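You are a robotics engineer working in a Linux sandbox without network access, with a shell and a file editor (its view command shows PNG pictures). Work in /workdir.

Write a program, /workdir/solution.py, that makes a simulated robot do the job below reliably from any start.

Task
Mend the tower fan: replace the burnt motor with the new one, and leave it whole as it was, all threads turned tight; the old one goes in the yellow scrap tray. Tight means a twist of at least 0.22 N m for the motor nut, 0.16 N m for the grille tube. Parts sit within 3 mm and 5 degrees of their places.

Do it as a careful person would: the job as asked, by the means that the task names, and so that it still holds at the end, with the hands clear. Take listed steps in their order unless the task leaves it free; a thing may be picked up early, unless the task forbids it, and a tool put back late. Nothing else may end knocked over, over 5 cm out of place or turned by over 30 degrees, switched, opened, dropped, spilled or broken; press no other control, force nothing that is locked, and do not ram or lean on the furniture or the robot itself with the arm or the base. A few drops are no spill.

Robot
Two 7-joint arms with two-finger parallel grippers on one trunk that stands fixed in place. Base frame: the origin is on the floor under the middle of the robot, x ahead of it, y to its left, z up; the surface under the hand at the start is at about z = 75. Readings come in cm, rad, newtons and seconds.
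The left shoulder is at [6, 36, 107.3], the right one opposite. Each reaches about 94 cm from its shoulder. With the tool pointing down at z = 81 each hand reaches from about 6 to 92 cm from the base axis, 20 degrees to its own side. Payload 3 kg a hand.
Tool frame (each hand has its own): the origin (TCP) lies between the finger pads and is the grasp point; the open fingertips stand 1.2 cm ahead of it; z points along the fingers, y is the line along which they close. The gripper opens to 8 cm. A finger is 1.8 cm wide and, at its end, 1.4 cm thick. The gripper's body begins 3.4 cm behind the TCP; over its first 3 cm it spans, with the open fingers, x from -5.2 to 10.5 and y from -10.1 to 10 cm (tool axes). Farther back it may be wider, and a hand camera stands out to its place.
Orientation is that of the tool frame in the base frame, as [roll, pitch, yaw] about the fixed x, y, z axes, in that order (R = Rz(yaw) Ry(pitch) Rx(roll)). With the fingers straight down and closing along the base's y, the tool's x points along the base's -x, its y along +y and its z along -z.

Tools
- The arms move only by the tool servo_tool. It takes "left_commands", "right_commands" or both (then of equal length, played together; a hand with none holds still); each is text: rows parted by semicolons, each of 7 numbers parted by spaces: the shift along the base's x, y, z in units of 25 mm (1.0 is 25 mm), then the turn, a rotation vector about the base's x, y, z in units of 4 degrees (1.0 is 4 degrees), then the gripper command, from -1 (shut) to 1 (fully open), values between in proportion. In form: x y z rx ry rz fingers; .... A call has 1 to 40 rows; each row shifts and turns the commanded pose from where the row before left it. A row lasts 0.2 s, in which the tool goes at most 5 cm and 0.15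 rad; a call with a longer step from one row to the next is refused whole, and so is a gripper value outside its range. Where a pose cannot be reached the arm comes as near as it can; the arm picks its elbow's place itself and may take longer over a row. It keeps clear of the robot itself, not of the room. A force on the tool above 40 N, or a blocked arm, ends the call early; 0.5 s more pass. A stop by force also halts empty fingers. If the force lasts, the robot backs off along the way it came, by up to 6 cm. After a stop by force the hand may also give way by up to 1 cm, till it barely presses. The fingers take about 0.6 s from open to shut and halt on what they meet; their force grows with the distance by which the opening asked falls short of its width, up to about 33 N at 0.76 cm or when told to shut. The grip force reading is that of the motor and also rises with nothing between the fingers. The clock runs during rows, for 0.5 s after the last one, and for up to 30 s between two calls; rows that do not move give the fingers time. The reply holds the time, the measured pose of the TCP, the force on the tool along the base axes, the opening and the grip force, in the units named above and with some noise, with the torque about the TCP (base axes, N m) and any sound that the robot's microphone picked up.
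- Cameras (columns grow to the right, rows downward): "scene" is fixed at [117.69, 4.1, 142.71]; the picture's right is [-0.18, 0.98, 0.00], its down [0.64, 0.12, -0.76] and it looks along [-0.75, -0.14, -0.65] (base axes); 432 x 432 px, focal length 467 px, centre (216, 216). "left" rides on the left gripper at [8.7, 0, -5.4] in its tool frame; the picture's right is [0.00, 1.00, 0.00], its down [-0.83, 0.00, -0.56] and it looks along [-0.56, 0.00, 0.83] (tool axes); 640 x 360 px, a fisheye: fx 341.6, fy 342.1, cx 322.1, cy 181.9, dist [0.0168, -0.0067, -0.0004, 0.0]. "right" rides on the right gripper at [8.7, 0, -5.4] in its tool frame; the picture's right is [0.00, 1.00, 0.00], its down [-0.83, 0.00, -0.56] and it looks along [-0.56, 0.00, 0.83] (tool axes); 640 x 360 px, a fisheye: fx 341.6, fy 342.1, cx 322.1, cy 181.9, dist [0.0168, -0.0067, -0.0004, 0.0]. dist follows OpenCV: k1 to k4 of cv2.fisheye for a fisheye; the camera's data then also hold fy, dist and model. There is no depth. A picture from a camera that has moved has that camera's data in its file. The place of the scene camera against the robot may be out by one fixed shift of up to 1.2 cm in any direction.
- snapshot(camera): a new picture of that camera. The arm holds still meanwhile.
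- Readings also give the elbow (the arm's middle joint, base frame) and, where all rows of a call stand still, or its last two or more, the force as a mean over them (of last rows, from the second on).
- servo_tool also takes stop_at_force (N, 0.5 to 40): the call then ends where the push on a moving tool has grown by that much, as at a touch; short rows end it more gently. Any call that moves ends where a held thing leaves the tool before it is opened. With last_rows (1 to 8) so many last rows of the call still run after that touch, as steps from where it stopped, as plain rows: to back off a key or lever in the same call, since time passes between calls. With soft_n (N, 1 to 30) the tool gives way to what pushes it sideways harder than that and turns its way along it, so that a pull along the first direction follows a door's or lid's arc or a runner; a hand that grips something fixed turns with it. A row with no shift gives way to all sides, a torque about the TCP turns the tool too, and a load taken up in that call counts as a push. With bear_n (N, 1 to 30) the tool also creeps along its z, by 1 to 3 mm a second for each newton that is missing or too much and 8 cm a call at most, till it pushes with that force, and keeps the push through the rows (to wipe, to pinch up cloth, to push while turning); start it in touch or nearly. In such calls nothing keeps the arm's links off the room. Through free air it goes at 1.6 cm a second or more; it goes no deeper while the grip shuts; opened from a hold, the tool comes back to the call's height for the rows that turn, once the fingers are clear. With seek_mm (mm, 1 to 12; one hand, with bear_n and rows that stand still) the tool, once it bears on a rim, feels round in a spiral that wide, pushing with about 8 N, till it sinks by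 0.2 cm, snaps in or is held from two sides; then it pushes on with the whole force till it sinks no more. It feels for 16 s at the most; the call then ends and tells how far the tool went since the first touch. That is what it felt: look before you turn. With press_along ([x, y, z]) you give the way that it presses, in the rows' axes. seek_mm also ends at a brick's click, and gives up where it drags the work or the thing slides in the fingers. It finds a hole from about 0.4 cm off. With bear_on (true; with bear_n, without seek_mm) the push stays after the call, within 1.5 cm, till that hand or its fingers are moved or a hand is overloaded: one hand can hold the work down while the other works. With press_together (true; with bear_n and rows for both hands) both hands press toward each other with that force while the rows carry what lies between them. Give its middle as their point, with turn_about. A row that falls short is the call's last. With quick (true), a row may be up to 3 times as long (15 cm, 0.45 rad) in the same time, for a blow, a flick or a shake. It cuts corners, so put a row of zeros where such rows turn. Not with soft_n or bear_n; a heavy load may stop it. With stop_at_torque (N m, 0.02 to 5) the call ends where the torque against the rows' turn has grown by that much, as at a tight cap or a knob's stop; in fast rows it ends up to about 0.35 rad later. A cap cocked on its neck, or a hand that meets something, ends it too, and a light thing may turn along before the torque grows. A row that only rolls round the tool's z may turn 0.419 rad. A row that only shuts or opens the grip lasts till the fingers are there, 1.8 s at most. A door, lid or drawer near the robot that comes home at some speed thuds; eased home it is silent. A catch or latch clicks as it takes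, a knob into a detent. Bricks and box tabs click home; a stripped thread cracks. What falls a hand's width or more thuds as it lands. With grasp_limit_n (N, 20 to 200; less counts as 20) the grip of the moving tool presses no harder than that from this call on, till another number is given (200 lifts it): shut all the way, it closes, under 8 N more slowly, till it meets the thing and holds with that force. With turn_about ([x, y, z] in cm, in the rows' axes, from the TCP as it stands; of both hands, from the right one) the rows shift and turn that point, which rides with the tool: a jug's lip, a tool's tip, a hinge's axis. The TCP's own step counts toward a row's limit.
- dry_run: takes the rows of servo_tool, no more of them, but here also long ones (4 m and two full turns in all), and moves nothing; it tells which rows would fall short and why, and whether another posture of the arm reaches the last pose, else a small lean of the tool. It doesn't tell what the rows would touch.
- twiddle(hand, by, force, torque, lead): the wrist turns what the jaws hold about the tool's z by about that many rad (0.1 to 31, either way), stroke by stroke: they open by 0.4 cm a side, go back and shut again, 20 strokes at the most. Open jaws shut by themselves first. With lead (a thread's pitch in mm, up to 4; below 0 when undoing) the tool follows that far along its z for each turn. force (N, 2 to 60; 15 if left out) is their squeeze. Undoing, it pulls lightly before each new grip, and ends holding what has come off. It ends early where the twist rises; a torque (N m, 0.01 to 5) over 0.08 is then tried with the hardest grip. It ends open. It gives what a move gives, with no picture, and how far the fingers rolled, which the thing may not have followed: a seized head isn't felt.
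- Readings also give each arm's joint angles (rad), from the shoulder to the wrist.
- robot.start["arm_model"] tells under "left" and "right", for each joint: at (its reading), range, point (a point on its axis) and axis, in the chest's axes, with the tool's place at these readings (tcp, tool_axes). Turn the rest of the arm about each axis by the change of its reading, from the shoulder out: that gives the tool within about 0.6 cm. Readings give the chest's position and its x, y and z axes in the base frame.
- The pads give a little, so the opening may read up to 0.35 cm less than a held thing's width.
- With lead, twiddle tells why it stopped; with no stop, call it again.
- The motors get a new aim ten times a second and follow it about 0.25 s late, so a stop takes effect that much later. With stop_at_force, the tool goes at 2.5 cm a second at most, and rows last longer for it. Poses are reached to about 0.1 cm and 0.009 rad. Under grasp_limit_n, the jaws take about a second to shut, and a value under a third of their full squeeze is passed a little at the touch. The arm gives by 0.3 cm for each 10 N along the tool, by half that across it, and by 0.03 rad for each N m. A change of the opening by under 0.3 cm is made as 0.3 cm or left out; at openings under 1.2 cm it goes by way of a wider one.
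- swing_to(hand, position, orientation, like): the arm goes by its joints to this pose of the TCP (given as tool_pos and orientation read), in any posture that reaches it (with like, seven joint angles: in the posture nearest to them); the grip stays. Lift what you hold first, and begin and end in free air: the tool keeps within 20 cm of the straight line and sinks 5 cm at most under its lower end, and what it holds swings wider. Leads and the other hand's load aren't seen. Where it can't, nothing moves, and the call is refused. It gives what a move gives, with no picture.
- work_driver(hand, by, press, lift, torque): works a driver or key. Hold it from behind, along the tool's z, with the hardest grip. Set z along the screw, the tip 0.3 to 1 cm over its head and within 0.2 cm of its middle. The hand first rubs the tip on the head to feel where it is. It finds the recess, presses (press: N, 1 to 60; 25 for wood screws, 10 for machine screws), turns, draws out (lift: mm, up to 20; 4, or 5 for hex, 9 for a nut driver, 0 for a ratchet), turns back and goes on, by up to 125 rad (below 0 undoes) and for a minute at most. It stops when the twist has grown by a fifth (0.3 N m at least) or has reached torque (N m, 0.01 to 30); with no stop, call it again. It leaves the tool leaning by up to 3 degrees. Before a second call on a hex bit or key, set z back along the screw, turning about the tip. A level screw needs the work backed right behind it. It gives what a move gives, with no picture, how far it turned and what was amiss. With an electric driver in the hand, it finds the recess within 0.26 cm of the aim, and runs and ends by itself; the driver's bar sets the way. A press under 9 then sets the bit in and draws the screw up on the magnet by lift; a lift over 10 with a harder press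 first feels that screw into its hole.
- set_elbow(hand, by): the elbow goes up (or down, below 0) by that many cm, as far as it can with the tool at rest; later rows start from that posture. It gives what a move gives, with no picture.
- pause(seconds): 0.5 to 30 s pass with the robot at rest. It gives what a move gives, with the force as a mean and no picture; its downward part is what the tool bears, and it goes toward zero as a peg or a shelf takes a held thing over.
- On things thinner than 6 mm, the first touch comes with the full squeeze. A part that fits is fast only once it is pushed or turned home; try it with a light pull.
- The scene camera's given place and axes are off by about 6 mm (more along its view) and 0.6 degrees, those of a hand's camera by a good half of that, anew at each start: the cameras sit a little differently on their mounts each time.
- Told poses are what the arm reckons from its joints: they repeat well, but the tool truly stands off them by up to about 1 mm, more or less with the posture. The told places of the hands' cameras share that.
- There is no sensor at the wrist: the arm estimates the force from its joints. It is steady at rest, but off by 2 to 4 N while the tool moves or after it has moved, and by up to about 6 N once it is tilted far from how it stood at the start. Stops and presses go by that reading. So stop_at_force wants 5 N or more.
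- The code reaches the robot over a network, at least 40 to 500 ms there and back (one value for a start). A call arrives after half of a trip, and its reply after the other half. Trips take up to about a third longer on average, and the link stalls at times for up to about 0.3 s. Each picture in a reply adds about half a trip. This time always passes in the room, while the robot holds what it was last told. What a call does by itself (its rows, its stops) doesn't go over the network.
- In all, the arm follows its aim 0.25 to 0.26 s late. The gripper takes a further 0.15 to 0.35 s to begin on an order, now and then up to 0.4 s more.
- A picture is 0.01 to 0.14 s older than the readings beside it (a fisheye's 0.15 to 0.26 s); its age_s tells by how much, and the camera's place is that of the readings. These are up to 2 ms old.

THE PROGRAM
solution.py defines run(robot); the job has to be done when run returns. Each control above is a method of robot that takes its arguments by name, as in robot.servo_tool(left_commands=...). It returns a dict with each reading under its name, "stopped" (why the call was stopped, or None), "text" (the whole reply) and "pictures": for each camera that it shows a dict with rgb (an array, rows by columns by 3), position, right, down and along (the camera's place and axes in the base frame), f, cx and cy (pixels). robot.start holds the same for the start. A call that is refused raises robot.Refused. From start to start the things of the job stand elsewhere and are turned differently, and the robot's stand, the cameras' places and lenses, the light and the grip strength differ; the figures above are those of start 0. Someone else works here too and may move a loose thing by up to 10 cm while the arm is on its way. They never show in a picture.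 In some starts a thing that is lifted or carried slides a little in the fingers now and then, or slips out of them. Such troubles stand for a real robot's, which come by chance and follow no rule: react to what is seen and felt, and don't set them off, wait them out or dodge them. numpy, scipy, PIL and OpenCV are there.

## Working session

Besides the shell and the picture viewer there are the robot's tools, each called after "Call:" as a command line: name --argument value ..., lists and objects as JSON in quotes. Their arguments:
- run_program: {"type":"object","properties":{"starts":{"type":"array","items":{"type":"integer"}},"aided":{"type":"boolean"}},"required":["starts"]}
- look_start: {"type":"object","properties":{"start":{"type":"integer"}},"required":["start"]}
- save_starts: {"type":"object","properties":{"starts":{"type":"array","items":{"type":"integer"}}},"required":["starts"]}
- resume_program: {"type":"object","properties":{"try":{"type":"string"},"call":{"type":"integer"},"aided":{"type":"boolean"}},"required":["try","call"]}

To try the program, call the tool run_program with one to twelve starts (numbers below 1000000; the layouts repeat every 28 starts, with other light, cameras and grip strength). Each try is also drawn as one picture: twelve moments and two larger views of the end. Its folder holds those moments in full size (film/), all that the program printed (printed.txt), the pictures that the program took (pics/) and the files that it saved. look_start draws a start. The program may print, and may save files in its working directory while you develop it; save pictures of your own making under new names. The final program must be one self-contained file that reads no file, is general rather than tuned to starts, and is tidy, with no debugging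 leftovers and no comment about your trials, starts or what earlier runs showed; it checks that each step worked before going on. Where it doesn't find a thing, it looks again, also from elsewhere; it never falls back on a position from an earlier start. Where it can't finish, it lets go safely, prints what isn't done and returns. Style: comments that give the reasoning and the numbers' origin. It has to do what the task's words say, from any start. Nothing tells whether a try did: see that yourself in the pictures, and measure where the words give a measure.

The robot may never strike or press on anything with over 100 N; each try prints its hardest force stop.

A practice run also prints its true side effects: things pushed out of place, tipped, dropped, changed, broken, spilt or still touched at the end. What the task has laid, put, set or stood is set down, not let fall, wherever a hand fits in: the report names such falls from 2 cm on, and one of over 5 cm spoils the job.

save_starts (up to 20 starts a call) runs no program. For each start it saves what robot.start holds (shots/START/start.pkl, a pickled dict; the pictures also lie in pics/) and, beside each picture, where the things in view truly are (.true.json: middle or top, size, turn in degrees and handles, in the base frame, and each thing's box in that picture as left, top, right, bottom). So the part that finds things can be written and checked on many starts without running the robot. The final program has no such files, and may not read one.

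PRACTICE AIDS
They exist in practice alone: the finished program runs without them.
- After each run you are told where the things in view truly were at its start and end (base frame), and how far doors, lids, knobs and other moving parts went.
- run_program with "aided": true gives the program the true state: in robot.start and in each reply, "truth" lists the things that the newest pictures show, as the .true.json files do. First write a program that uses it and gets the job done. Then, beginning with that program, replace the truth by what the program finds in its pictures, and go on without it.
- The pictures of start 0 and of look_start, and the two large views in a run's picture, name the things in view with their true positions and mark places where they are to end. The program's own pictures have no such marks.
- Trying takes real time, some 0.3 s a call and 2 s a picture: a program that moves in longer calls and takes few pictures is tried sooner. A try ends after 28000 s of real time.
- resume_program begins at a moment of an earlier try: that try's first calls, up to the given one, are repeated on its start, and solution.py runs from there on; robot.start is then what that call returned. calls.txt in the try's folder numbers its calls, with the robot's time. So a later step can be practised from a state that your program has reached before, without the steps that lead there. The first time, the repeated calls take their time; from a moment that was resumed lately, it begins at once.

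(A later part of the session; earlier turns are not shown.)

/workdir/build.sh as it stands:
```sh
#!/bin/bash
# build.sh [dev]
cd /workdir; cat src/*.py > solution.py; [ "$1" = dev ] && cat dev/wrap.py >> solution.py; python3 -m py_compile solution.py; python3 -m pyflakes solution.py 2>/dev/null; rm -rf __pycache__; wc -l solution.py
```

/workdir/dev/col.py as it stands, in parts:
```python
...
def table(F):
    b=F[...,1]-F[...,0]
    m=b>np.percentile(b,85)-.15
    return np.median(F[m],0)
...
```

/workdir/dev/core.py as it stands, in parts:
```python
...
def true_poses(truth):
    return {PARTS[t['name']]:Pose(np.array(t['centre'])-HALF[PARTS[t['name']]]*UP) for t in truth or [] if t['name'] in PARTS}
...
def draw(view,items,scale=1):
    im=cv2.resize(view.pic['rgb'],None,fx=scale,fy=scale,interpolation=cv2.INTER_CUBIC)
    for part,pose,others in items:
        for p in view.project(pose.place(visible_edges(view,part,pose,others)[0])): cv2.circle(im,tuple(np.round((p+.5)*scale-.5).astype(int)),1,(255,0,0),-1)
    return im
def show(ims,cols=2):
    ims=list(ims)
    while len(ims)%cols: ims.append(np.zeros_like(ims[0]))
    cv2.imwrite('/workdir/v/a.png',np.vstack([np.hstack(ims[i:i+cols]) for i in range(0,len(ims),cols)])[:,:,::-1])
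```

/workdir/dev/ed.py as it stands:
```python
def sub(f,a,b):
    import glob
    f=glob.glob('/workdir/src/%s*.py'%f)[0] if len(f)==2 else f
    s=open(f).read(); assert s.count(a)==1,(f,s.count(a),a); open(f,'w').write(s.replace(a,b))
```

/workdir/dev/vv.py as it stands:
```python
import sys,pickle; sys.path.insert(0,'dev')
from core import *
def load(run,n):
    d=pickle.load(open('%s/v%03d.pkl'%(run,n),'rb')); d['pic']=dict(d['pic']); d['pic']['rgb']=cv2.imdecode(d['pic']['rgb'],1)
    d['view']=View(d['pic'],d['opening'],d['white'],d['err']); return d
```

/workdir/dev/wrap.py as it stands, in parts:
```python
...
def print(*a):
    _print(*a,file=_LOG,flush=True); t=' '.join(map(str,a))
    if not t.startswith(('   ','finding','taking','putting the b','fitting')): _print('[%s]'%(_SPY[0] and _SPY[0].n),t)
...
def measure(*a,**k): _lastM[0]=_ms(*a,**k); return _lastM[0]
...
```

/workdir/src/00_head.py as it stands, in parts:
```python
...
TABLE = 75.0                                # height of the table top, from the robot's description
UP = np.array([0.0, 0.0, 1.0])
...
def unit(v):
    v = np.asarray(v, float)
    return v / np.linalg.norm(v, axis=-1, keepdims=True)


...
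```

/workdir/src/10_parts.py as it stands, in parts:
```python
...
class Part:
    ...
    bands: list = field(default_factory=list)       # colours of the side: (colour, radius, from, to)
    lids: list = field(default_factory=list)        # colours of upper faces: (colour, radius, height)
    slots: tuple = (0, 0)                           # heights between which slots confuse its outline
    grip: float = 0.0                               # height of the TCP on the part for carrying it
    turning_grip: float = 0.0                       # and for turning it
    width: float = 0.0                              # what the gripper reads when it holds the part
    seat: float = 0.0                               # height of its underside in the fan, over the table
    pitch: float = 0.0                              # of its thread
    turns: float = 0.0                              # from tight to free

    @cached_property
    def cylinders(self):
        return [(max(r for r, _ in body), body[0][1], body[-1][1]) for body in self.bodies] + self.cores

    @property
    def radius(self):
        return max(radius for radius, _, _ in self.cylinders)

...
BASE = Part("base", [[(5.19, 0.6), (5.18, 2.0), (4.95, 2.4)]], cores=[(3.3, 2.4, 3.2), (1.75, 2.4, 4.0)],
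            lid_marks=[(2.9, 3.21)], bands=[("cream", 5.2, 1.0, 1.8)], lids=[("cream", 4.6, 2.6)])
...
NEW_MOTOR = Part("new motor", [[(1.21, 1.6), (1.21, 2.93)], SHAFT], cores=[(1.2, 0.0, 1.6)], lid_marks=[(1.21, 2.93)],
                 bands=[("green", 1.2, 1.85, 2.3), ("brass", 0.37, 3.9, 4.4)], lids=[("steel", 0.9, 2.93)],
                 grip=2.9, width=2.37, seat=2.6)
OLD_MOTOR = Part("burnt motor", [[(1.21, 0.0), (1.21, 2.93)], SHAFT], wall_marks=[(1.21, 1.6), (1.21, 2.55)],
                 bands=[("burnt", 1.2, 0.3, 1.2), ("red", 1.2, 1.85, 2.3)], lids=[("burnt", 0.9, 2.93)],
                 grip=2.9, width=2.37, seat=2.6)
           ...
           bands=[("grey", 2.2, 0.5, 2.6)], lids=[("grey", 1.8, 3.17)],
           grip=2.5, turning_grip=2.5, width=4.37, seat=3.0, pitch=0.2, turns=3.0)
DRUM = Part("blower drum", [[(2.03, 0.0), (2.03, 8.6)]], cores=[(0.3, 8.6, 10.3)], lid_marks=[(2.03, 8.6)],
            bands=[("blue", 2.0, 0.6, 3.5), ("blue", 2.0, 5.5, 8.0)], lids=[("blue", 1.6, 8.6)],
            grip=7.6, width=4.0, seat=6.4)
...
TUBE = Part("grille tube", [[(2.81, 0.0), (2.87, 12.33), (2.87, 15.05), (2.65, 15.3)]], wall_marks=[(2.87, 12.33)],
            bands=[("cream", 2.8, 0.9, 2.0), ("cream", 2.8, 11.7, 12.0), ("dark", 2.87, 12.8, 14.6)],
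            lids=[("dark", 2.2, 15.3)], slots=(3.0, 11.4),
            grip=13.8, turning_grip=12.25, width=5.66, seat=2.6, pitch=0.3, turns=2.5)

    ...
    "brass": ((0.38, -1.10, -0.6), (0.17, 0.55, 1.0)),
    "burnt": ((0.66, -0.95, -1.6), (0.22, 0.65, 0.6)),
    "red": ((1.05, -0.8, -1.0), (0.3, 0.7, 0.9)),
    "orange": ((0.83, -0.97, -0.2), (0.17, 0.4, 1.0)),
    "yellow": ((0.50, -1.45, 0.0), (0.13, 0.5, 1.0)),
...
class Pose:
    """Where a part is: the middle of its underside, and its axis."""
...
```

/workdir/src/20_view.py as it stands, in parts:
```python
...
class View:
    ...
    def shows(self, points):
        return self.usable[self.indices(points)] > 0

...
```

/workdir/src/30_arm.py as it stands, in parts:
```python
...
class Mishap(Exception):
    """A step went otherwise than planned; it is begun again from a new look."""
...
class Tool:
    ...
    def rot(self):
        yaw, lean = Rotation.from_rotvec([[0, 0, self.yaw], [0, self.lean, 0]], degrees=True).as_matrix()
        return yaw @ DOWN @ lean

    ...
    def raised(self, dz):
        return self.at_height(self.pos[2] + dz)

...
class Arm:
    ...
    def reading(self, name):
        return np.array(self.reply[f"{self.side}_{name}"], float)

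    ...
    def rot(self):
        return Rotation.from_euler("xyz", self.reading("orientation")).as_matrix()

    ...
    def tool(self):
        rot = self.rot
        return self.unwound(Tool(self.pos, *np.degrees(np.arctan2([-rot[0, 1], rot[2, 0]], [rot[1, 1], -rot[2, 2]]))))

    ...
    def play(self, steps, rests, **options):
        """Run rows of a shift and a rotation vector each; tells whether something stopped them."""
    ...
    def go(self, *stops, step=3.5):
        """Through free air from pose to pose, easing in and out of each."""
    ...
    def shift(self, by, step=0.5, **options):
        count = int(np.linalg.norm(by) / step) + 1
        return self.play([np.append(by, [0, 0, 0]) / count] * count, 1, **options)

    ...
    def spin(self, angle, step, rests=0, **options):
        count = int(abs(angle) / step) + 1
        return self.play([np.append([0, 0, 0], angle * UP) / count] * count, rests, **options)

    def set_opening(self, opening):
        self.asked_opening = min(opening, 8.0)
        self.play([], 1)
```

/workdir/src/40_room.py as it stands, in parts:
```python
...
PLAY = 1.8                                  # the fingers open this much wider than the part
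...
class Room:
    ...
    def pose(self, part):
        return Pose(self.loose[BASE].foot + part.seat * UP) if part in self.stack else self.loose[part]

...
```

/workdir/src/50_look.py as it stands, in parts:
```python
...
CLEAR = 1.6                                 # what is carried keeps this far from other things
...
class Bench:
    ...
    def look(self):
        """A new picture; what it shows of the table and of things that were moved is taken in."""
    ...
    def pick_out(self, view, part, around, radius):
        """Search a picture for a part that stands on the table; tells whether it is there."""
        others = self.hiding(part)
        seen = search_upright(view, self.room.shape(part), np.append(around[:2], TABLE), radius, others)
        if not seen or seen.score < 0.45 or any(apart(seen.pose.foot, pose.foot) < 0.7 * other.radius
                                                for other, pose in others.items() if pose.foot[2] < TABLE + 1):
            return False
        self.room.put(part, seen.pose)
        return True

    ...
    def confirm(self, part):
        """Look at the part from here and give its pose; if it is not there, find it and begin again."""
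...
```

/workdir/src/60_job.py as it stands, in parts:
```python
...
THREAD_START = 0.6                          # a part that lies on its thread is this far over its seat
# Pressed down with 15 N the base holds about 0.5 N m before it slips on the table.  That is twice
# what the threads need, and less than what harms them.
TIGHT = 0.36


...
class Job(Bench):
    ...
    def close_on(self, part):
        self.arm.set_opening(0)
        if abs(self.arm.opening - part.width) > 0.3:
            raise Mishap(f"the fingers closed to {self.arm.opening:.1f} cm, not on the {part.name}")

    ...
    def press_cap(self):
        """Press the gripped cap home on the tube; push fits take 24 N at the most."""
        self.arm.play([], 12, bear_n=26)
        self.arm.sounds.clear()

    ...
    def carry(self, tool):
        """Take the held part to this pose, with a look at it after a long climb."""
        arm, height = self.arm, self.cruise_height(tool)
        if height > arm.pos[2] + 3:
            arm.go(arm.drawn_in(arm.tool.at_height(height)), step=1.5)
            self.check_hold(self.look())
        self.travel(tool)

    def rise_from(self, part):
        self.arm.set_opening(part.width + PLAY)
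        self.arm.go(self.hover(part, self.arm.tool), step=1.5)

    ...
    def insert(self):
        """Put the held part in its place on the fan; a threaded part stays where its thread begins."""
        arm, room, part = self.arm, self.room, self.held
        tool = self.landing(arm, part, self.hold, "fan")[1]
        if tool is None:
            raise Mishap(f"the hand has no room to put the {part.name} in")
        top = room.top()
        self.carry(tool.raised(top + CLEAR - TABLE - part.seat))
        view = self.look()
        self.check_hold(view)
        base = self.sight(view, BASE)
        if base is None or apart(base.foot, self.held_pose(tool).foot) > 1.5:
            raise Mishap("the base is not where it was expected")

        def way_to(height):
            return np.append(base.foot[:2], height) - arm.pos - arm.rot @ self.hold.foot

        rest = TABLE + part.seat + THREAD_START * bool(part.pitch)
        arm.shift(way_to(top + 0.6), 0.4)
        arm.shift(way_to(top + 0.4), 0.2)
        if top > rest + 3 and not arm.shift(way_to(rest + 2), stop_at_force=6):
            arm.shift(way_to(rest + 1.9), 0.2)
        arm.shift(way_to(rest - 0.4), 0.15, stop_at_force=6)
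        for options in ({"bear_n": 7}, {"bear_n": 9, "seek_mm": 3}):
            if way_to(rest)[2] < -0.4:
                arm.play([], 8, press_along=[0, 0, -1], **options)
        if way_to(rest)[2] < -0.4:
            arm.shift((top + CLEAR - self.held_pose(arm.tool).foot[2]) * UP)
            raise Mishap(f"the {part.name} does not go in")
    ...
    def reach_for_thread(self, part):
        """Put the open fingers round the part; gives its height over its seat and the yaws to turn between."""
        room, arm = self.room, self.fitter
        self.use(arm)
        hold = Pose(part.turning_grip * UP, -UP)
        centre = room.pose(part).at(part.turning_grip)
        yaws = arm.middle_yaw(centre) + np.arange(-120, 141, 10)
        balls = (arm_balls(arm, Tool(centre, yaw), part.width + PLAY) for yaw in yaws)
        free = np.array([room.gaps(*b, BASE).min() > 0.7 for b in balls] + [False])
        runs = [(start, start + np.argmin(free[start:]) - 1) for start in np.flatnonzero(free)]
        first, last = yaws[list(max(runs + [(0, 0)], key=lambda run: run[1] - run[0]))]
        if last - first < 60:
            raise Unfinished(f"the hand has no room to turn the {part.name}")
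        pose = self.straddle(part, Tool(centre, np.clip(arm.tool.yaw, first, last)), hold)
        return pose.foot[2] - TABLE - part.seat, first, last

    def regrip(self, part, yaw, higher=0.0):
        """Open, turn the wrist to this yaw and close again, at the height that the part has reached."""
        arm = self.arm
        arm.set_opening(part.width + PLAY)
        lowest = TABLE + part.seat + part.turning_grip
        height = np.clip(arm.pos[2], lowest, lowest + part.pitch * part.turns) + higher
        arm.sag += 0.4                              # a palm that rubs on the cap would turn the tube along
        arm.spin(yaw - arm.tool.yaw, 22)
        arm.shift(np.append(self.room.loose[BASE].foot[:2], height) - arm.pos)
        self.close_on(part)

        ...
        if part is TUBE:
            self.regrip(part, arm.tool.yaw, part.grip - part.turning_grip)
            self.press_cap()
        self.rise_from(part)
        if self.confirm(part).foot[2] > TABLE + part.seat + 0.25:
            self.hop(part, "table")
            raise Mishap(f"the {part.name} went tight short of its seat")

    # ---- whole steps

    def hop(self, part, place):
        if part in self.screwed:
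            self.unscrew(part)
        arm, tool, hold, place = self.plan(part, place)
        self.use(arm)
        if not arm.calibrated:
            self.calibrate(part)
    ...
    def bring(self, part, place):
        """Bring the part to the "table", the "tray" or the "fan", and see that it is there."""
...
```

```bash
cd /workdir && grep -h 'NOTICED\|TRAY\|again' runs/02[5-7]*/log.txt | cut -c1-150 | sort | uniq -c | sort -rn | head; python3 - <<'E'
import sys; sys.path.insert(0,'dev')
from ed import sub
sub('10','''    turns: float = 0.0                              # from tight to free
''','''    turns: float = 0.0                              # from where the thread takes to its seat
    twist: float = 0.0                              # N m that make it tight, as the task gives them
''')
sub('10','''bands=[("burnt", 1.2, 0.3, 1.2), ("red"''','''bands=[("soot", 1.2, 0.3, 1.2), ("red"''')
sub('10','pitch=0.2, turns=3.0)','pitch=0.2, turns=3, twist=0.22)')
sub('10','turning_grip=12.25, width=5.66, seat=2.6, pitch=0.3, turns=2.5)','turning_grip=12.05, width=5.66, seat=2.6, pitch=0.3, turns=2, twist=0.16)')
sub('10','''    "burnt": ((0.66, -0.95, -1.6), (0.22, 0.65, 0.6)),
    "red": ((1.05, -0.8, -1.0), (0.3, 0.7, 0.9)),
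''','''    "burnt": ((0.60, -0.80, -1.3), (0.15, 0.6, 0.65)),
    "soot": ((0.55, -0.85, -1.55), (0.35, 0.9, 0.55)),
    "red": ((0.95, -0.75, -1.1), (0.28, 0.85, 0.7)),
''')
s=open('src/60_job.py').read()
a=s.index('    def regrip(self'); b=s.index('    # ---- whole steps')
s=s[:a]+'''    def regrip(self, part, yaw, height):
        """Open, turn the wrist to this yaw and close again, this far over the part's seat."""
        arm = self.arm
        arm.set_opening(part.width + PLAY)
        arm.sag += 0.5                              # a palm that rubs on the cap would turn the tube along
        arm.spin(yaw - arm.tool.yaw, 22)
        arm.shift(self.room.loose[BASE].foot + (part.seat + height) * UP - arm.pos)
        self.close_on(part)

    def unscrew(self, part):
        """Turn the part off its thread, with over half a turn to spare, and leave it lying on the thread."""
        arm = self.fitter
        lift, first, last = self.reach_for_thread(part)
        total = 360 * (part.turns * np.clip(1 - lift / THREAD_START, 0.15, 1) + 0.55)
        count = int(np.ceil(total / (last - first)))
        for stroke in range(count):
            self.regrip(part, last - total / count, part.turning_grip + np.clip(lift, 0, THREAD_START))
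            if stroke == 0:
                # Press before the first turn, or the base would turn instead.
                arm.play([], 6, bear_n=18)
            if arm.spin(last - arm.tool.yaw, 18 if stroke else 12, bear_n=10 if stroke else 18):
                raise Mishap(f"the hand was stopped in unscrewing the {part.name}")
            lift += part.pitch * total / count / 360
        self.rise_from(part)
        if self.confirm(part).foot[2] < TABLE + part.seat + THREAD_START - 0.2:
            raise Mishap(f"the {part.name} has not come up its thread")
        self.screwed.discard(part)

    def twist(self):
        """The torque against a clockwise turn."""
        return self.arm.reading("ft_torque")[2]

    def run_down(self, part, angle, first, last):
        """Turn the part in by this angle, so that the wrist can go on; gives the twists read on the way."""
        arm, twists = self.arm, []
        count = int(np.ceil((angle + WIND_UP) / (last - first)))
        marks = np.minimum(np.linspace(0, angle + WIND_UP, count + 1), angle)
        for done, stroke in zip(marks, np.diff(marks)):
            self.regrip(part, last, part.turning_grip + part.pitch * (angle - done) / 360)
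            arm.play([], 4, bear_n=14)
            twists.append(self.twist())
            if arm.spin(-stroke, 12, 3, bear_n=14):
                raise Mishap(f"the hand was stopped in screwing on the {part.name}")
            twists.append(self.twist())
        return twists[:-1]

    def wind_up(self, part, offset):
        """Turn on in small steps; tells whether the twist has grown to what the part needs.

        Single readings scatter by 0.1 N m, so it takes a mean that is well over the mark.  A stop by
        torque is of no use here: it ends the push, and the wound-up pads then spin the base.
        """
        twists = []
        for step in [20] + [5] * ((WIND_UP - 20) // 5):
            self.arm.spin(-step, 4, 3, bear_n=18)
            twists.append(self.twist() - offset)
            if len(twists) >= 3 and np.mean(twists[-3:]) > part.twist + 0.12:
                return True
        return np.mean(twists) > part.twist + 0.04

    def tighten(self, part):
        """Turn the part down its thread until it is tight."""
        self.bring(part, "fan")
        lift, first, last = self.reach_for_thread(part)
        # Of a part that has been turned before, only its height tells how far it has to go (to 0.1 cm).
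        angle = 360 * (max(lift - 0.1, 0) / part.pitch if part in self.screwed else part.turns)
        self.screwed.add(part)
        free_twists = self.run_down(part, angle, first, last)
        for _ in range(5):
            if self.wind_up(part, np.mean(free_twists)):
                break
            free_twists += self.run_down(part, 0, first, last)
        else:
            raise Mishap(f"the {part.name} does not get tight")
        if part is TUBE:
            self.regrip(part, self.arm.tool.yaw, part.grip)
            self.press_cap()
        self.rise_from(part)
        if self.confirm(part).foot[2] > TABLE + part.seat + 0.25:
            self.hop(part, "table")
            raise Mishap(f"the {part.name} went tight short of its seat")

'''+s[b:]
open('src/60_job.py','w').write(s)
sub('60','''# Pressed down with 15 N the base holds about 0.5 N m before it slips on the table.  That is twice
# what the threads need, and less than what harms them.
TIGHT = 0.36
''','''# Past a thread's last turn the pads and the seat give some 30 degrees before the twist is there.  Pressed
# down with 18 N the base then slips on the table at about 0.5 N m, which keeps the threads from harm.
WIND_UP = 55
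''')
sub('60','''        self.carry(tool.raised(top + CLEAR - TABLE - part.seat))
        view = self.look()
''','''        over = tool.raised(top + CLEAR - TABLE - part.seat)
        # A leaning camera looks farther out, so it has to stand back to have the base in its picture.
        self.carry(replace(over, pos=over.pos - 0.5 * min(over.lean, 0) * unit(over.rot[:, 0] * [1, 1, 0])))
        view = self.look()
''')
sub('60','''        arm.shift(way_to(top + 0.6), 0.4)
        arm.shift(way_to(top + 0.4), 0.2)
''','''        arm.go(replace(arm.tool, pos=arm.pos + way_to(top + CLEAR)), step=1.5)
        arm.shift(way_to(top + 0.4), 0.3)
''')
sub('60','''push fits take 24 N at the most."""
        self.arm.play([], 12, bear_n=26)''','''it snaps in at about 10 N."""
        self.arm.play([], 12, bear_n=20)''')
sub('60','if last - first < 60:','if last - first < WIND_UP + 15:')
sub('50','seen.score < 0.45','seen.score < 0.4')
E
python3 dev/colstat.py burnt '025*' '026*' '027*' | grep runs;  for p in new sleeve nut drum tube base; do echo $p; python3 dev/colstat.py $p '025*' '027*' | grep runs; done
```

```text
      8 again: the base is not where it was expected
      1 again: the burnt motor was not where it was expected
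      1    #7 look TRAY [58.65 -8.14 75.  ]
      1    #5 look TRAY [ 82.19 -24.86  75.  ]
      1    #193 look TRAY [ 82.21 -25.34  75.  ]
      1    #191 look TRAY [ 82.2  -25.32  75.  ]
      1    #189 look TRAY [ 82.22 -25.29  75.  ]
      1    #187 look TRAY [ 82.22 -25.32  75.  ]
      1    #185 look TRAY [ 82.22 -25.33  75.  ]
      1    #155 look TRAY [66.01 -9.57 75.  ]
runs/025_start11 n6 colours min 0.73 med 0.88
runs/025_start4 n6 colours min 0.81 med 0.87
runs/027_start1 n2 colours min 0.80 med 0.82
runs/027_start3 n2 colours min 0.83 med 0.85
runs/027_start4 n3 colours min 0.81 med 0.85
runs/027_start8 n8 colours min 0.62 med 0.82
new
runs/025_start11 n5 colours min 0.75 med 0.80
runs/025_start2 n11 colours min 0.81 med 0.90
runs/025_start3 n4 colours min 0.26 med 0.88
runs/025_start4 n5 colours min 0.89 med 0.95
runs/027_start1 n5 colours min 0.94 med 0.95
runs/027_start3 n7 colours min 0.26 med 0.90
runs/027_start4 n6 colours min 0.88 med 0.94
runs/027_start8 n16 colours min 0.89 med 0.95
sleeve
runs/025_start11 n1 colours min 0.92 med 0.92
runs/025_start4 n6 colours min 0.86 med 0.93
runs/027_start1 n5 colours min 0.90 med 0.95
runs/027_start3 n2 colours min 0.88 med 0.89
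runs/027_start4 n2 colours min 0.87 med 0.88
runs/027_start8 n2 colours min 0.90 med 0.91
nut
runs/025_start11 n2 colours min 0.88 med 0.91
runs/025_start2 n2 colours min 0.59 med 0.75
runs/025_start4 n2 colours min 0.66 med 0.83
runs/027_start1 n9 colours min 0.87 med 0.90
runs/027_start3 n11 colours min 0.86 med 0.88
runs/027_start4 n2 colours min 0.96 med 0.97
runs/027_start8 n6 colours min 0.61 med 0.93
drum
runs/025_start11 n1 colours min 0.72 med 0.72
runs/025_start2 n1 colours min 0.82 med 0.82
runs/025_start4 n1 colours min 0.89 med 0.89
runs/027_start1 n2 colours min 0.72 med 0.73
runs/027_start3 n2 colours min 0.79 med 0.82
runs/027_start4 n3 colours min 0.68 med 0.75
runs/027_start8 n2 colours min 0.72 med 0.77
tube
runs/025_start11 n2 colours min 0.93 med 0.96
runs/025_start2 n1 colours min 0.90 med 0.90
runs/025_start4 n2 colours min 0.94 med 0.95
runs/027_start1 n2 colours min 0.81 med 0.82
runs/027_start3 n2 colours min 0.91 med 0.91
runs/027_start4 n2 colours min 0.91 med 0.91
runs/027_start8 n9 colours min 0.84 med 0.87
base
runs/025_start11 n3 colours min 0.99 med 0.99
runs/025_start2 n1 colours min 0.99 med 0.99
runs/025_start4 n1 colours min 0.94 med 0.94
runs/027_start1 n2 colours min 1.00 med 1.00
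runs/027_start3 n1 colours min 1.00 med 1.00
runs/027_start4 n2 colours min 1.00 med 1.00
runs/027_start8 n2 colours min 0.95 med 0.97
```

```bash
cd /workdir && python3 - <<'E'
import sys; sys.path.insert(0,'dev')
from vv import *
ims=[]
for f in sorted(glob.glob('runs/027_start3/v*.pkl')):
    n=int(f[-7:-4]); d=load('runs/027_start3',n); v=d['view']; tp=true_poses(d['truth'])
    if NEW_MOTOR in tp and tp[NEW_MOTOR].foot[2]<75.5 and v.shows(tp[NEW_MOTOR].foot) and np.linalg.norm(v.eye-tp[NEW_MOTOR].foot)<45:
        s=measure(v,NEW_MOTOR,tp[NEW_MOTOR],{})
        if s.edges>.7: print(n,tp[NEW_MOTOR].foot,s.pose.foot,s.edges,s.colours)
E
./build.sh dev
```

```text
3 [63.4 12.8 75. ] [63.71 12.69 75.  ] 0.9 0.9012077703620448
7 [63.4 12.8 75. ] [63.38 13.2  75.  ] 0.7851228 0.2555707022547722
43 [63.4 12.8 75. ] [63.22 12.8  75.  ] 0.95238096 0.9033936471650095
55 [63.4 12.8 75. ] [63.17 12.76 75.  ] 0.91913337 0.9682772874832154
60 [63.4 12.8 75. ] [63.15 12.76 75.  ] 0.94110495 0.9892590284347534
109 [63.4 12.8 75. ] [63.15 12.82 75.  ] 0.85227275 0.9042573928833008
121 [63.4 12.8 75. ] [63.3  12.85 75.  ] 0.87564033 0.902864118417104
126 [63.4 12.8 75. ] [63.31 12.84 75.  ] 0.9389213 0.8760492881139119
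161 [63.4 12.8 75. ] [63.3  12.75 75.  ] 0.95356894 0.9236366430918376
1578 solution.py
```

Call:
run_program --starts '[7,10,17,23,9,16,20,14]' --aided true

```text
start 7: the program ran to its end; ended at 727 s after 400 calls; force stops 0; side effects: none; picture: runs/028_start7/film.png
truly, at the start (base frame, cm): tower fan base middle [76.5, 12.2, 77.0], turned -33.0 degrees; new motor middle [85.0, 1.5, 77.4], turned 45.0 degrees; blower drum middle [76.5, 12.2, 86.5], turned -33.0 degrees; grille tube middle [76.5, 12.2, 84.2], turned -33.0 degrees; top cap middle [76.5, 12.2, 91.5], turned -33.0 degrees; yellow scrap tray top [77.6, -12.9, 75.4], turned -110.0 degrees; yellow scrap tray middle [77.6, -12.9, 76.7], turned -110.0 degrees
truly, at the end (base frame, cm): tower fan base middle [76.2, 12.1, 77.0], turned -53.0 degrees; blower drum middle [76.1, 12.2, 86.5], turned -48.0 degrees; grille tube middle [76.2, 12.1, 84.2], turned 106.0 degrees; top cap middle [76.2, 12.1, 91.5], turned 102.0 degrees; burnt motor middle [77.6, -12.9, 77.8], turned -8.0 degrees; yellow scrap tray top [77.6, -12.9, 75.4], turned -110.0 degrees
[186] again: the new motor was not where it was expected
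[204] again: something is under the new motor
[210] again: something is under the new motor
[215] again: something is under the new motor
[221] again: something is under the new motor
[399] The fan is mended.
[400] REAL 1754 s, cpu 26 s, calls 400, pics 82

start 10: the program ran to its end; ended at 645 s after 367 calls; force stops 0; side effects: none; picture: runs/028_start10/film.png
truly, at the start (base frame, cm): tower fan base middle [66.3, 15.4, 77.0], turned -149.0 degrees; new motor middle [88.3, 5.5, 77.4], turned -74.0 degrees; blower drum middle [66.3, 15.4, 86.5], turned -149.0 degrees; grille tube middle [66.3, 15.4, 84.2], turned -149.0 degrees; top cap middle [66.3, 15.4, 91.5], turned -149.0 degrees; yellow scrap tray top [77.4, -6.9, 75.4], turned -46.0 degrees; yellow scrap tray middle [77.4, -6.9, 76.7], turned -46.0 degrees
truly, at the end (base frame, cm): tower fan base middle [66.3, 14.6, 77.0], turned -178.0 degrees; blower drum middle [66.3, 14.6, 86.5], turned -172.0 degrees; grille tube middle [66.3, 14.6, 84.2], turned -52.0 degrees; top cap middle [66.3, 14.6, 91.5], turned -56.0 degrees; burnt motor middle [74.2, -4.3, 77.8], turned -174.0 degrees; yellow scrap tray top [77.4, -6.9, 75.4], turned -46.0 degrees
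[157] again: the fingers closed to 0.0 cm, not on the new motor
[165] again: the fingers closed to 0.0 cm, not on the new motor
[174] again: the fingers closed to 0.0 cm, not on the new motor
[186] again: the new motor slid in the fingers
[188] again: the new motor slid in the fingers
[190] again: the new motor slid in the fingers
[366] The fan is mended.
[367] REAL 1698 s, cpu 19 s, calls 367, pics 68

start 17: the program ran to its end; ended at 674 s after 360 calls; force stops 0; side effects: none; picture: runs/028_start17/film.png
truly, at the start (base frame, cm): tower fan base middle [78.9, 16.0, 77.0], turned -57.0 degrees; new motor middle [69.3, -3.7, 77.4], turned 57.0 degrees; blower drum middle [78.9, 16.0, 86.5], turned -57.0 degrees; grille tube middle [78.9, 16.0, 84.2], turned -57.0 degrees; top cap middle [78.9, 16.0, 91.5], turned -57.0 degrees; yellow scrap tray top [86.6, -7.3, 75.4], turned 88.0 degrees
truly, at the end (base frame, cm): tower fan base middle [79.6, 16.8, 77.0], turned -86.0 degrees; blower drum middle [79.6, 16.9, 86.5], turned -79.0 degrees; grille tube middle [79.6, 16.8, 84.2], turned 60.0 degrees; top cap middle [79.6, 16.8, 91.5], turned 58.0 degrees; burnt motor middle [84.7, -6.6, 77.8], turned -114.0 degrees; yellow scrap tray top [86.7, -7.3, 75.4], turned 88.0 degrees
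[64] again: the blower drum is not seen in the fingers
[66] again: the blower drum is not seen in the fingers
[359] The fan is mended.
[360] REAL 1779 s, cpu 19 s, calls 360, pics 70

start 23: the program ran to its end; ended at 190 s after 87 calls; force stops 0; side effects: none; picture: runs/028_start23/film.png
truly, at the start (base frame, cm): tower fan base middle [76.4, 15.3, 77.0], turned -30.0 degrees; new motor middle [88.9, 8.4, 77.4], turned -36.0 degrees; blower drum middle [76.4, 15.3, 86.5], turned -30.0 degrees; grille tube middle [76.4, 15.3, 84.2], turned -30.0 degrees; top cap middle [76.4, 15.3, 91.5], turned -30.0 degrees; yellow scrap tray top [82.8, -8.6, 75.4], turned -82.0 degrees; yellow scrap tray middle [82.8, -8.6, 76.7], turned -82.0 degrees
truly, at the end (base frame, cm): tower fan base middle [76.6, 15.1, 77.0], turned -24.0 degrees; new motor middle [88.9, 8.4, 77.4], turned -36.0 degrees; blower drum middle [69.3, 45.7, 77.1], turned -70.0 degrees; motor nut middle [76.6, 15.1, 79.6], turned -24.0 degrees; grille tube middle [75.9, 32.0, 81.6], turned 132.0 degrees; top cap middle [75.9, 32.0, 88.9], turned 135.0 degrees; burnt motor middle [76.6, 15.1, 80.0], turned -24.0 degrees; yellow scrap tray top [82.8, -8.6, 75.4], turned -82.0 degrees
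[63] again: the blower drum slid in the fingers
[67] again: the blower drum slid in the fingers
[86] Not done: taking off the blower drum, and all that follows it (the blower drum is nowhere to be seen).
[87] REAL 389 s, cpu 13 s, calls 87, pics 23

start 9: the program ran to its end; ended at 720 s after 371 calls; force stops 0; side effects: none; picture: runs/028_start9/film.png
truly, at the start (base frame, cm): tower fan base middle [79.2, 10.6, 77.0], turned -96.0 degrees; new motor middle [78.3, -5.4, 77.4], turned -17.0 degrees; blower drum middle [79.2, 10.6, 86.5], turned -96.0 degrees; grille tube middle [79.2, 10.6, 84.2], turned -96.0 degrees; top cap middle [79.2, 10.6, 91.5], turned -96.0 degrees; yellow scrap tray top [79.8, -19.7, 75.4], turned -121.0 degrees; yellow scrap tray middle [79.8, -19.7, 76.7], turned -121.0 degrees
truly, at the end (base frame, cm): tower fan base middle [79.5, 9.9, 77.0], turned -114.0 degrees; blower drum middle [79.5, 9.9, 86.5], turned -115.0 degrees; grille tube middle [79.5, 9.9, 84.2], turned -8.0 degrees; top cap middle [79.5, 9.9, 91.5], turned -11.0 degrees; burnt motor middle [79.7, -19.4, 77.8], turned -85.0 degrees; yellow scrap tray top [79.9, -19.7, 75.4], turned -121.0 degrees
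[63] again: the blower drum slid in the fingers
[163] again: the burnt motor has been moved
[190] again: the new motor slid in the fingers
[370] The fan is mended.
[371] REAL 1699 s, cpu 18 s, calls 371, pics 71

start 16: the program ran to its end; ended at 855 s after 401 calls; force stops 0; side effects: none; picture: runs/028_start16/film.png
truly, at the start (base frame, cm): tower fan base middle [78.0, -2.5, 77.0], turned -122.0 degrees; new motor middle [77.2, 9.4, 77.4], turned 179.0 degrees; blower drum middle [78.0, -2.5, 86.5], turned -122.0 degrees; grille tube middle [78.0, -2.5, 84.2], turned -122.0 degrees; top cap middle [78.0, -2.5, 91.5], turned -122.0 degrees; yellow scrap tray top [71.9, -23.9, 75.4], turned -72.0 degrees; yellow scrap tray middle [71.9, -23.9, 76.7], turned -72.0 degrees
truly, at the end (base frame, cm): tower fan base middle [78.1, -2.5, 77.0], turned -130.0 degrees; new motor middle [78.0, -2.5, 80.0], turned 168.0 degrees; blower drum middle [78.0, -2.5, 86.5], turned -128.0 degrees; motor nut middle [78.1, -2.5, 79.6], turned 21.0 degrees; grille tube middle [78.1, -2.5, 84.2], turned 50.0 degrees; top cap middle [78.1, -2.5, 91.5], turned 40.0 degrees; burnt motor middle [71.6, -23.9, 77.8], turned -132.0 degrees; yellow scrap tray top [71.9, -23.9, 75.4], turned -72.0 degrees
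[9] bringing the fan within reach
[199] again: the new motor has been moved
[387] putting the fan back in its place
[400] The fan is mended.
[401] REAL 1865 s, cpu 17 s, calls 401, pics 79

start 20: the program ran to its end; ended at 146 s after 86 calls; force stops 0; side effects: none; picture: runs/028_start20/film.png
truly, at the start (base frame, cm): tower fan base middle [82.5, 29.3, 77.0], turned -5.0 degrees; new motor middle [75.5, 14.1, 77.4], turned -64.0 degrees; blower drum middle [82.5, 29.3, 86.5], turned -5.0 degrees; grille tube middle [82.5, 29.3, 84.2], turned -5.0 degrees; top cap middle [82.5, 29.3, 91.5], turned -5.0 degrees; yellow scrap tray top [81.6, -4.1, 75.4], turned -101.0 degrees; yellow scrap tray middle [81.6, -4.1, 76.7], turned -101.0 degrees
truly, at the end (base frame, cm): tower fan base middle [82.8, 29.1, 77.0], turned 1.0 degrees; new motor middle [75.5, 14.1, 77.4], turned -64.0 degrees; blower drum middle [82.8, 29.2, 86.5], turned 1.0 degrees; grille tube middle [82.8, 29.2, 84.8], turned 167.0 degrees; top cap middle [82.8, 29.2, 92.1], turned 170.0 degrees; yellow scrap tray top [81.6, -4.1, 75.4], turned -101.0 degrees
[43] again: the base was not where it was expected
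[49] again: the base was not where it was expected
[55] again: the base was not where it was expected
[61] again: the base was not where it was expected
[67] again: the base was not where it was expected
[73] again: the base was not where it was expected
[79] again: the base was not where it was expected
[85] again: the base was not where it was expected
[85] Not done: taking off the grille tube, and all that follows it (the base was not where it was expected).
[86] REAL 298 s, cpu 8 s, calls 86, pics 22

start 14: the program ran to its end; ended at 626 s after 324 calls; force stops 0; side effects: none; picture: runs/028_start14/film.png
truly, at the start (base frame, cm): tower fan base middle [62.5, -15.6, 77.0], turned 170.0 degrees; new motor middle [52.1, -12.0, 77.4], turned 75.0 degrees; blower drum middle [62.5, -15.6, 86.5], turned 170.0 degrees; grille tube middle [62.5, -15.6, 84.2], turned 170.0 degrees; top cap middle [62.5, -15.6, 91.5], turned 170.0 degrees; yellow scrap tray top [54.8, 3.7, 75.4], turned -102.0 degrees; yellow scrap tray middle [54.8, 3.7, 76.7], turned -102.0 degrees; tower fan leaflet middle [67.0, -36.7, 88.3], turned 169.0 degrees
truly, at the end (base frame, cm): tower fan base middle [62.6, -15.6, 77.0], turned 165.0 degrees; new motor middle [62.6, -15.6, 80.0], turned 60.0 degrees; blower drum middle [62.6, -15.6, 86.5], turned 164.0 degrees; grille tube middle [62.6, -15.6, 84.2], turned -15.0 degrees; top cap middle [62.6, -15.6, 91.5], turned -30.0 degrees; burnt motor middle [54.9, 3.4, 77.8], turned 161.0 degrees; yellow scrap tray top [54.8, 3.7, 75.4], turned -102.0 degrees; tower fan leaflet middle [67.0, -36.7, 88.3], turned 169.0 degrees
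[323] The fan is mended.
[324] REAL 1568 s, cpu 14 s, calls 324, pics 59
```

```bash
cd /workdir; cat > dev/lg.sh <<'E'
#!/bin/bash
# lg.sh run from to
awk -v a=$2 -v b=$3 '/^   #[0-9]+/{n=substr($1,2)+0} n>=a&&n<=b' runs/$1/log.txt | sed -E 's/ +/ /g; s/\[ /[/g; s/ \]/]/g; s/ T\[[^]]*\]//; s/stop_at_force/saf/; s/\((left|right) hand\)//; s/d\[0\. 0\. 0\.\] //; s/ t-?0 / /' | cut -c1-${4:-190}
E
chmod +x dev/lg.sh; echo S23; dev/lg.sh 028_start23 56 72; echo S20; dev/lg.sh 028_start20 34 52
```

```text
S23
 #56 120s(2) l n1 -> [76. 31.94 93.38] y-3.2 l-0.1 F[-0.1 -0.2 -0.4] w5.81 head pan, tilt: [-0.021, 0.707]
 #57 122s(2) l n9 d[0.68 -16.94 1.42] t-13 -> [76.64 15.02 94.84] y-16.5 l-0.1 F[-0.2 -0.5 -0.2] w5.81 head pan, tilt: [-0.021, 0.707]
 #58 look 
 sight base [76.69 15. 75.] e0.94 c0.99 err[0.09 -0.1 0.] tilt0 yaw-24.0
 sight blower drum [76.67 15.01 81.46] e0.87 c0.72 err[0.07 -0.09 0.11] tilt0 yaw-25.0
 #59 124s(1) l n3 d[0.03 -0.01 -0.04] -> [76.64 15.04 94.84] y-16.5 l-0.1 F[-0.4 -0.6 -0.2] w5.81 head pan, tilt: [-0.021, 0.707]
 #60 128s(5) l n13 d[0.03 -0.03 -5.78] -> [76.71 15.03 88.98] y-16.5 l0.0 F[-0.3 -0.1 1.] w5.81 saf=8 head pan, tilt: [-0.021, 0.707]
 #61 130s(3) l n1 -> [76.71 15.02 88.96] y-16.6 l0.1 F[0. -0.6 0.6] w4.02 head pan, tilt: [-0.021, 0.707]
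 #62 132s(4) l n7 d[0. 0. 1.6] -> [76.68 15. 90.64] y-16.6 l0.1 F[-0.2 -1. -0.6] w4.02 saf=15 head pan, tilt: [-0.021, 0.707]
 #63 look 
 held blower drum change [-0.94 -0.03 4.14] 15.1deg e0.52 c0.89 fit err[1.71 -0.6 -4.06] tilt0 yaw-24.0 nominal err[0.19 -0.15 -0.01] tilt0 yaw-24.0
again: the blower drum slid in the fingers
 #64 136s(7) l n14 d[0. 0. 13.] -> [76.69 15.03 103.63] y-16.6 l-0.1 F[-1. -0.4 -0.6] w4.02 head pan, tilt: [-0.021, 0.707]
 #65 look 
 held blower drum change [0.03 0.02 -0.05] 0.3deg e0.51 c0.82 fit err[1.67 -0.61 -4.01] tilt0 yaw-24.0 nominal err[1.68 -0.64 -4.06] tilt0 yaw-24.0
 #66 143s(10) l n27 d[1.49 31.07 -15.3] t39 -> [78.11 46.09 88.35] y22.6 l15.6 F[-0.3 0.3 0.1] w4.02 head pan, tilt: [-0.021, 0.707]
 #67 look 
 held blower drum change [0.94 -0.01 -0.49] -13.1deg e0.57 c0.72 fit err[-0.61 -0.45 -3.64] tilt16 yaw15.0 nominal err[0.62 0.07 -4.43] tilt16 yaw15.0
again: the blower drum slid in the fingers
 #68 146s(3) l n7 d[-1.95 1.97 -0.61] t-13 -> [76.16 48.07 87.74] y9.8 l2.1 F[-0.9 0.8 0.2] w3.98 head pan, tilt: [-0.021, 0.707]
 #69 look 
 held blower drum change [-0. 0. 0.01] -0.2deg e0.63 c0.57 fit err[0.12 -0.2 -3.67] tilt2 yaw2.0 nominal err[0.13 -0.2 -3.66] tilt2 yaw2.0
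 #70 148s(2) l n3 d[0. 0. -0.9] -> [76.17 48.05 86.83] y9.8 l2.1 F[-1.1 -0.4 -1.] w3.98 saf=8 head pan, tilt: [-0.021, 0.707]
 #71 152s(3) l n13 d[0. 0. -1.39] -> [76.25 48.06 85.39] y9.7 l2.1 F[-0.3 -1.3 0.1] w3.98 saf=5 head pan, tilt: [-0.021, 0.707]
 #72 153s(2) l n1 -> [76.25 48.06 85.4] y9.7 l2.1 F[-0.4 -1.2 0.5] w5.77 head pan, tilt: [-0.021, 0.707]
S20
 #34 72s(7) l n1 -> [82.68 29.22 90.3] y-134.3 l0.0 F[1.5 -0.8 -1.2] w5.62 
 #35 75s(22) l n13 t224 -> [82.81 29.21 90.29] y89.9 l-0.1 F[2.1 0.5 8.4] w5.62 bear_n=10 
 #36 77s(7) l n1 -> [82.78 29.23 90.29] y89.9 l0.0 F[-0.7 2.1 0.6] w7.42 
 #37 79s(2) l n8 d[0. 0. 6.36] -> [82.67 29.26 95.99] y89.9 l-0.3 F[0.9 1.1 0.8] w7.42 
 #38 look 
 sight base [82.94 29.17 75.] e0.95 c1.00 err[0.14 0.07 0.] tilt0 yaw1.0
 sight grille tube [82.93 29.21 78.21] e0.96 c0.96 err[0.13 0.01 0.01] tilt0 yaw167.0
 #39 80s(1) l n1 -> [82.67 29.25 95.98] y89.9 l-0.3 F[0.9 1.1 0.8] w7.42 
 #40 84s(5) l n19 d[0.27 -0.08 0.02] t-95 -> [82.97 29.14 96.02] y-5.0 l-11.8 F[0.8 1.2 0.2] w7.42 
 #41 look 
 sight base None e0.34 c0.80 FAILED
 sight grille tube None e0.34 c0.80 FAILED
 sight base None e0.34 c0.80 FAILED
 #42 87s(3) l n10 d[-9.99 0.92 9.98] -> [72.98 30.08 105.95] y-5.1 l0.0 F[1.3 0.8 1.] w7.42 
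 #43 look 
again: the base was not where it was expected
 #44 89s(2) l n1 -> [72.99 30.08 105.93] y-5.1 l0.0 F[1.3 0.8 0.9] w7.99 
 #45 90s(1) l n1 -> [72.99 30.08 105.93] y-5.1 l0.0 F[1.3 0.7 1.] w7.49 
 #46 93s(4) l n10 d[9.92 -0.88 -9.93] -> [82.92 29.19 95.99] y-5.2 l-11.8 F[-0.6 0.8 0.4] w7.49 
 #47 look 
 sight base None e0.32 c0.81 FAILED
 sight grille tube None e0.32 c0.81 FAILED
 sight base None e0.32 c0.81 FAILED
 #48 95s(4) l n10 d[-9.97 0.89 10.01] -> [72.94 30.07 106.02] y-5.2 l-0.3 F[-0.3 0.7 -0.4] w7.49 
 #49 look 
again: the base was not where it was expected
 #50 97s(1) l n1 -> [72.95 30.07 106.] y-5.2 l-0.3 F[-0.2 0.7 -0.5] w7.99 
 #51 98s(1) l n1 -> [72.95 30.07 106.] y-5.2 l-0.3 F[-0.1 0.7 -0.4] w7.49 
 #52 100s(3) l n10 d[9.98 -0.86 -10.] -> [82.98 29.25 96.05] y-4.9 l-12.0 F[0.3 -0.2 1.3] w7.49 
```

View /workdir/runs/028_start23/film.png

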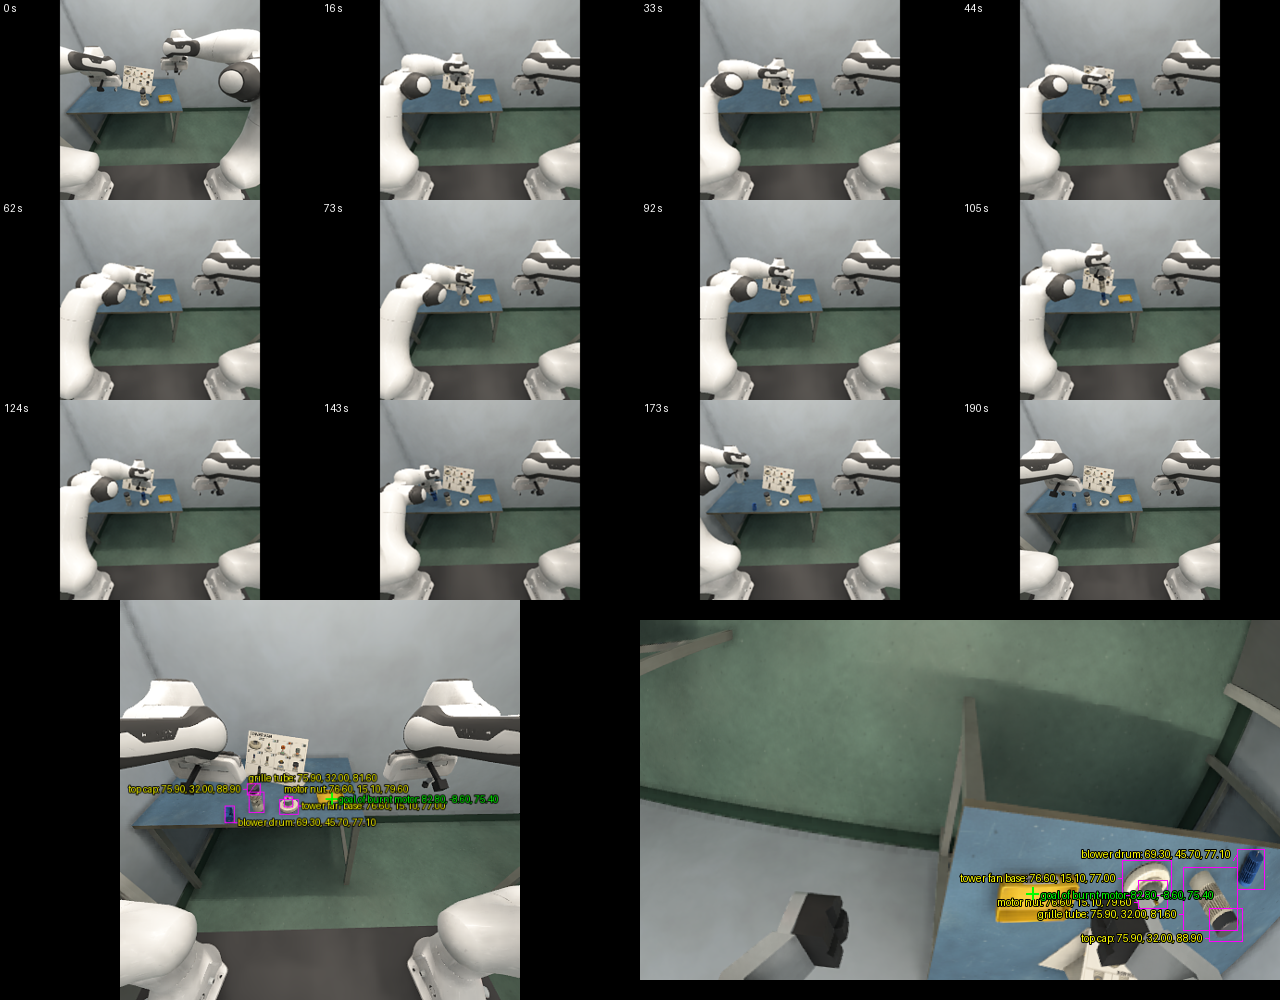

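```bash
cd /workdir && for s in 17 9; do dev/lg.sh 028_start$s 62 70 | grep -v '^ #.*n[0-9]'; done; grep -h 'held blower' runs/02[5-8]*/log.txt | awk '{for(i=1;i<=NF;i++) if($i ~ /^e0|^e1/) print $i,$(i+1)}' | sort | tr '\n' ';'
python3 - <<'E'
import sys; sys.path.insert(0,'dev')
from vv import *
ims=[]
for run,n in (('028_start23',63),('028_start17',64),('028_start9',63),('028_start23',65)):
    d=load('runs/'+run,n); v=d['view']; tp=true_poses(d['truth'])
    h=Pose(v.tool_pos+v.tool_rot@d['held'][1],v.tool_rot@d['held'][2])
    ims.append(draw(v,[(DRUM,h,{})]))
show(ims)
E
```

```text
 #64 look 
 held blower drum FAILED e0.47 c0.54 fit nominal err[-0.01 0.31 -0.1] tilt1 yaw-55.0
again: the blower drum is not seen in the fingers
 #66 look 
 held blower drum FAILED e0.62 c0.52 fit nominal err[-0.03 0.28 -0.05] tilt2 yaw-44.0
again: the blower drum is not seen in the fingers
 #68 look 
 held blower drum change [-0.04 -0.06 -0.03] 0.3deg e0.67 c0.51 fit err[-0.03 0.23 -0.01] tilt2 yaw-44.0 nominal err[-0.08 0.29 -0.04] tilt2 yaw-44.0
 #63 look 
 held blower drum change [0.14 -0.02 -0.25] 8.4deg e0.70 c0.67 fit err[0.3 -0.27 0.3] tilt1 yaw-90.0 nominal err[0.1 -0.17 0.03] tilt1 yaw-90.0
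again: the blower drum slid in the fingers
 #65 look 
 held blower drum change [0. 0.01 -0.11] -2.2deg e0.72 c0.51 fit err[0.34 -0.17 0.28] tilt8 yaw-80.0 nominal err[0.42 -0.19 0.17] tilt8 yaw-80.0
 #70 look 
 sight blower drum [74.28 26.56 75.] e0.81 c0.99 err[-0.02 -0.14 0.05] tilt0 yaw-83.0
taking off the motor nut
e0.47 c0.54;e0.51 c0.82;e0.52 c0.89;e0.57 c0.72;e0.62 c0.52;e0.63 c0.57;e0.66 c0.57;e0.67 c0.51;e0.70 c0.67;e0.72 c0.51;e0.72 c0.61;e0.75 c0.69;e0.78 c0.66;e0.81 c0.45;e0.82 c0.62;e0.83 c0.61;e0.84 c0.57;e0.88 c0.60;e0.88 c0.64;e0.89 c0.58;e0.91 c0.51;e0.92 c0.52;e0.92 c0.61;e0.92 c0.63;e0.92 c0.66;e0.92 c0.69;e0.93 c0.60;e0.93 c0.84;e0.94 c0.57;e0.94 c0.59;e0.94 c0.78;e0.95 c0.86;e0.96 c0.55;e0.96 c0.59;e0.96 c0.81;e0.96 c0.82;e0.96 c0.83;e0.96 c0.90;e0.97 c0.43;e0.97 c0.51;e0.97 c0.58;e0.97 c0.60;e0.97 c0.66;e0.97 c0.75;e0.98 c0.56;e0.98 c0.57;e0.98 c0.59;e0.98 c0.63;e0.98 c0.66;e0.98 c0.68;e0.98 c0.70;e0.98 c0.77;e0.98 c0.83;e1.00 c0.69;e1.00 c0.71;
```

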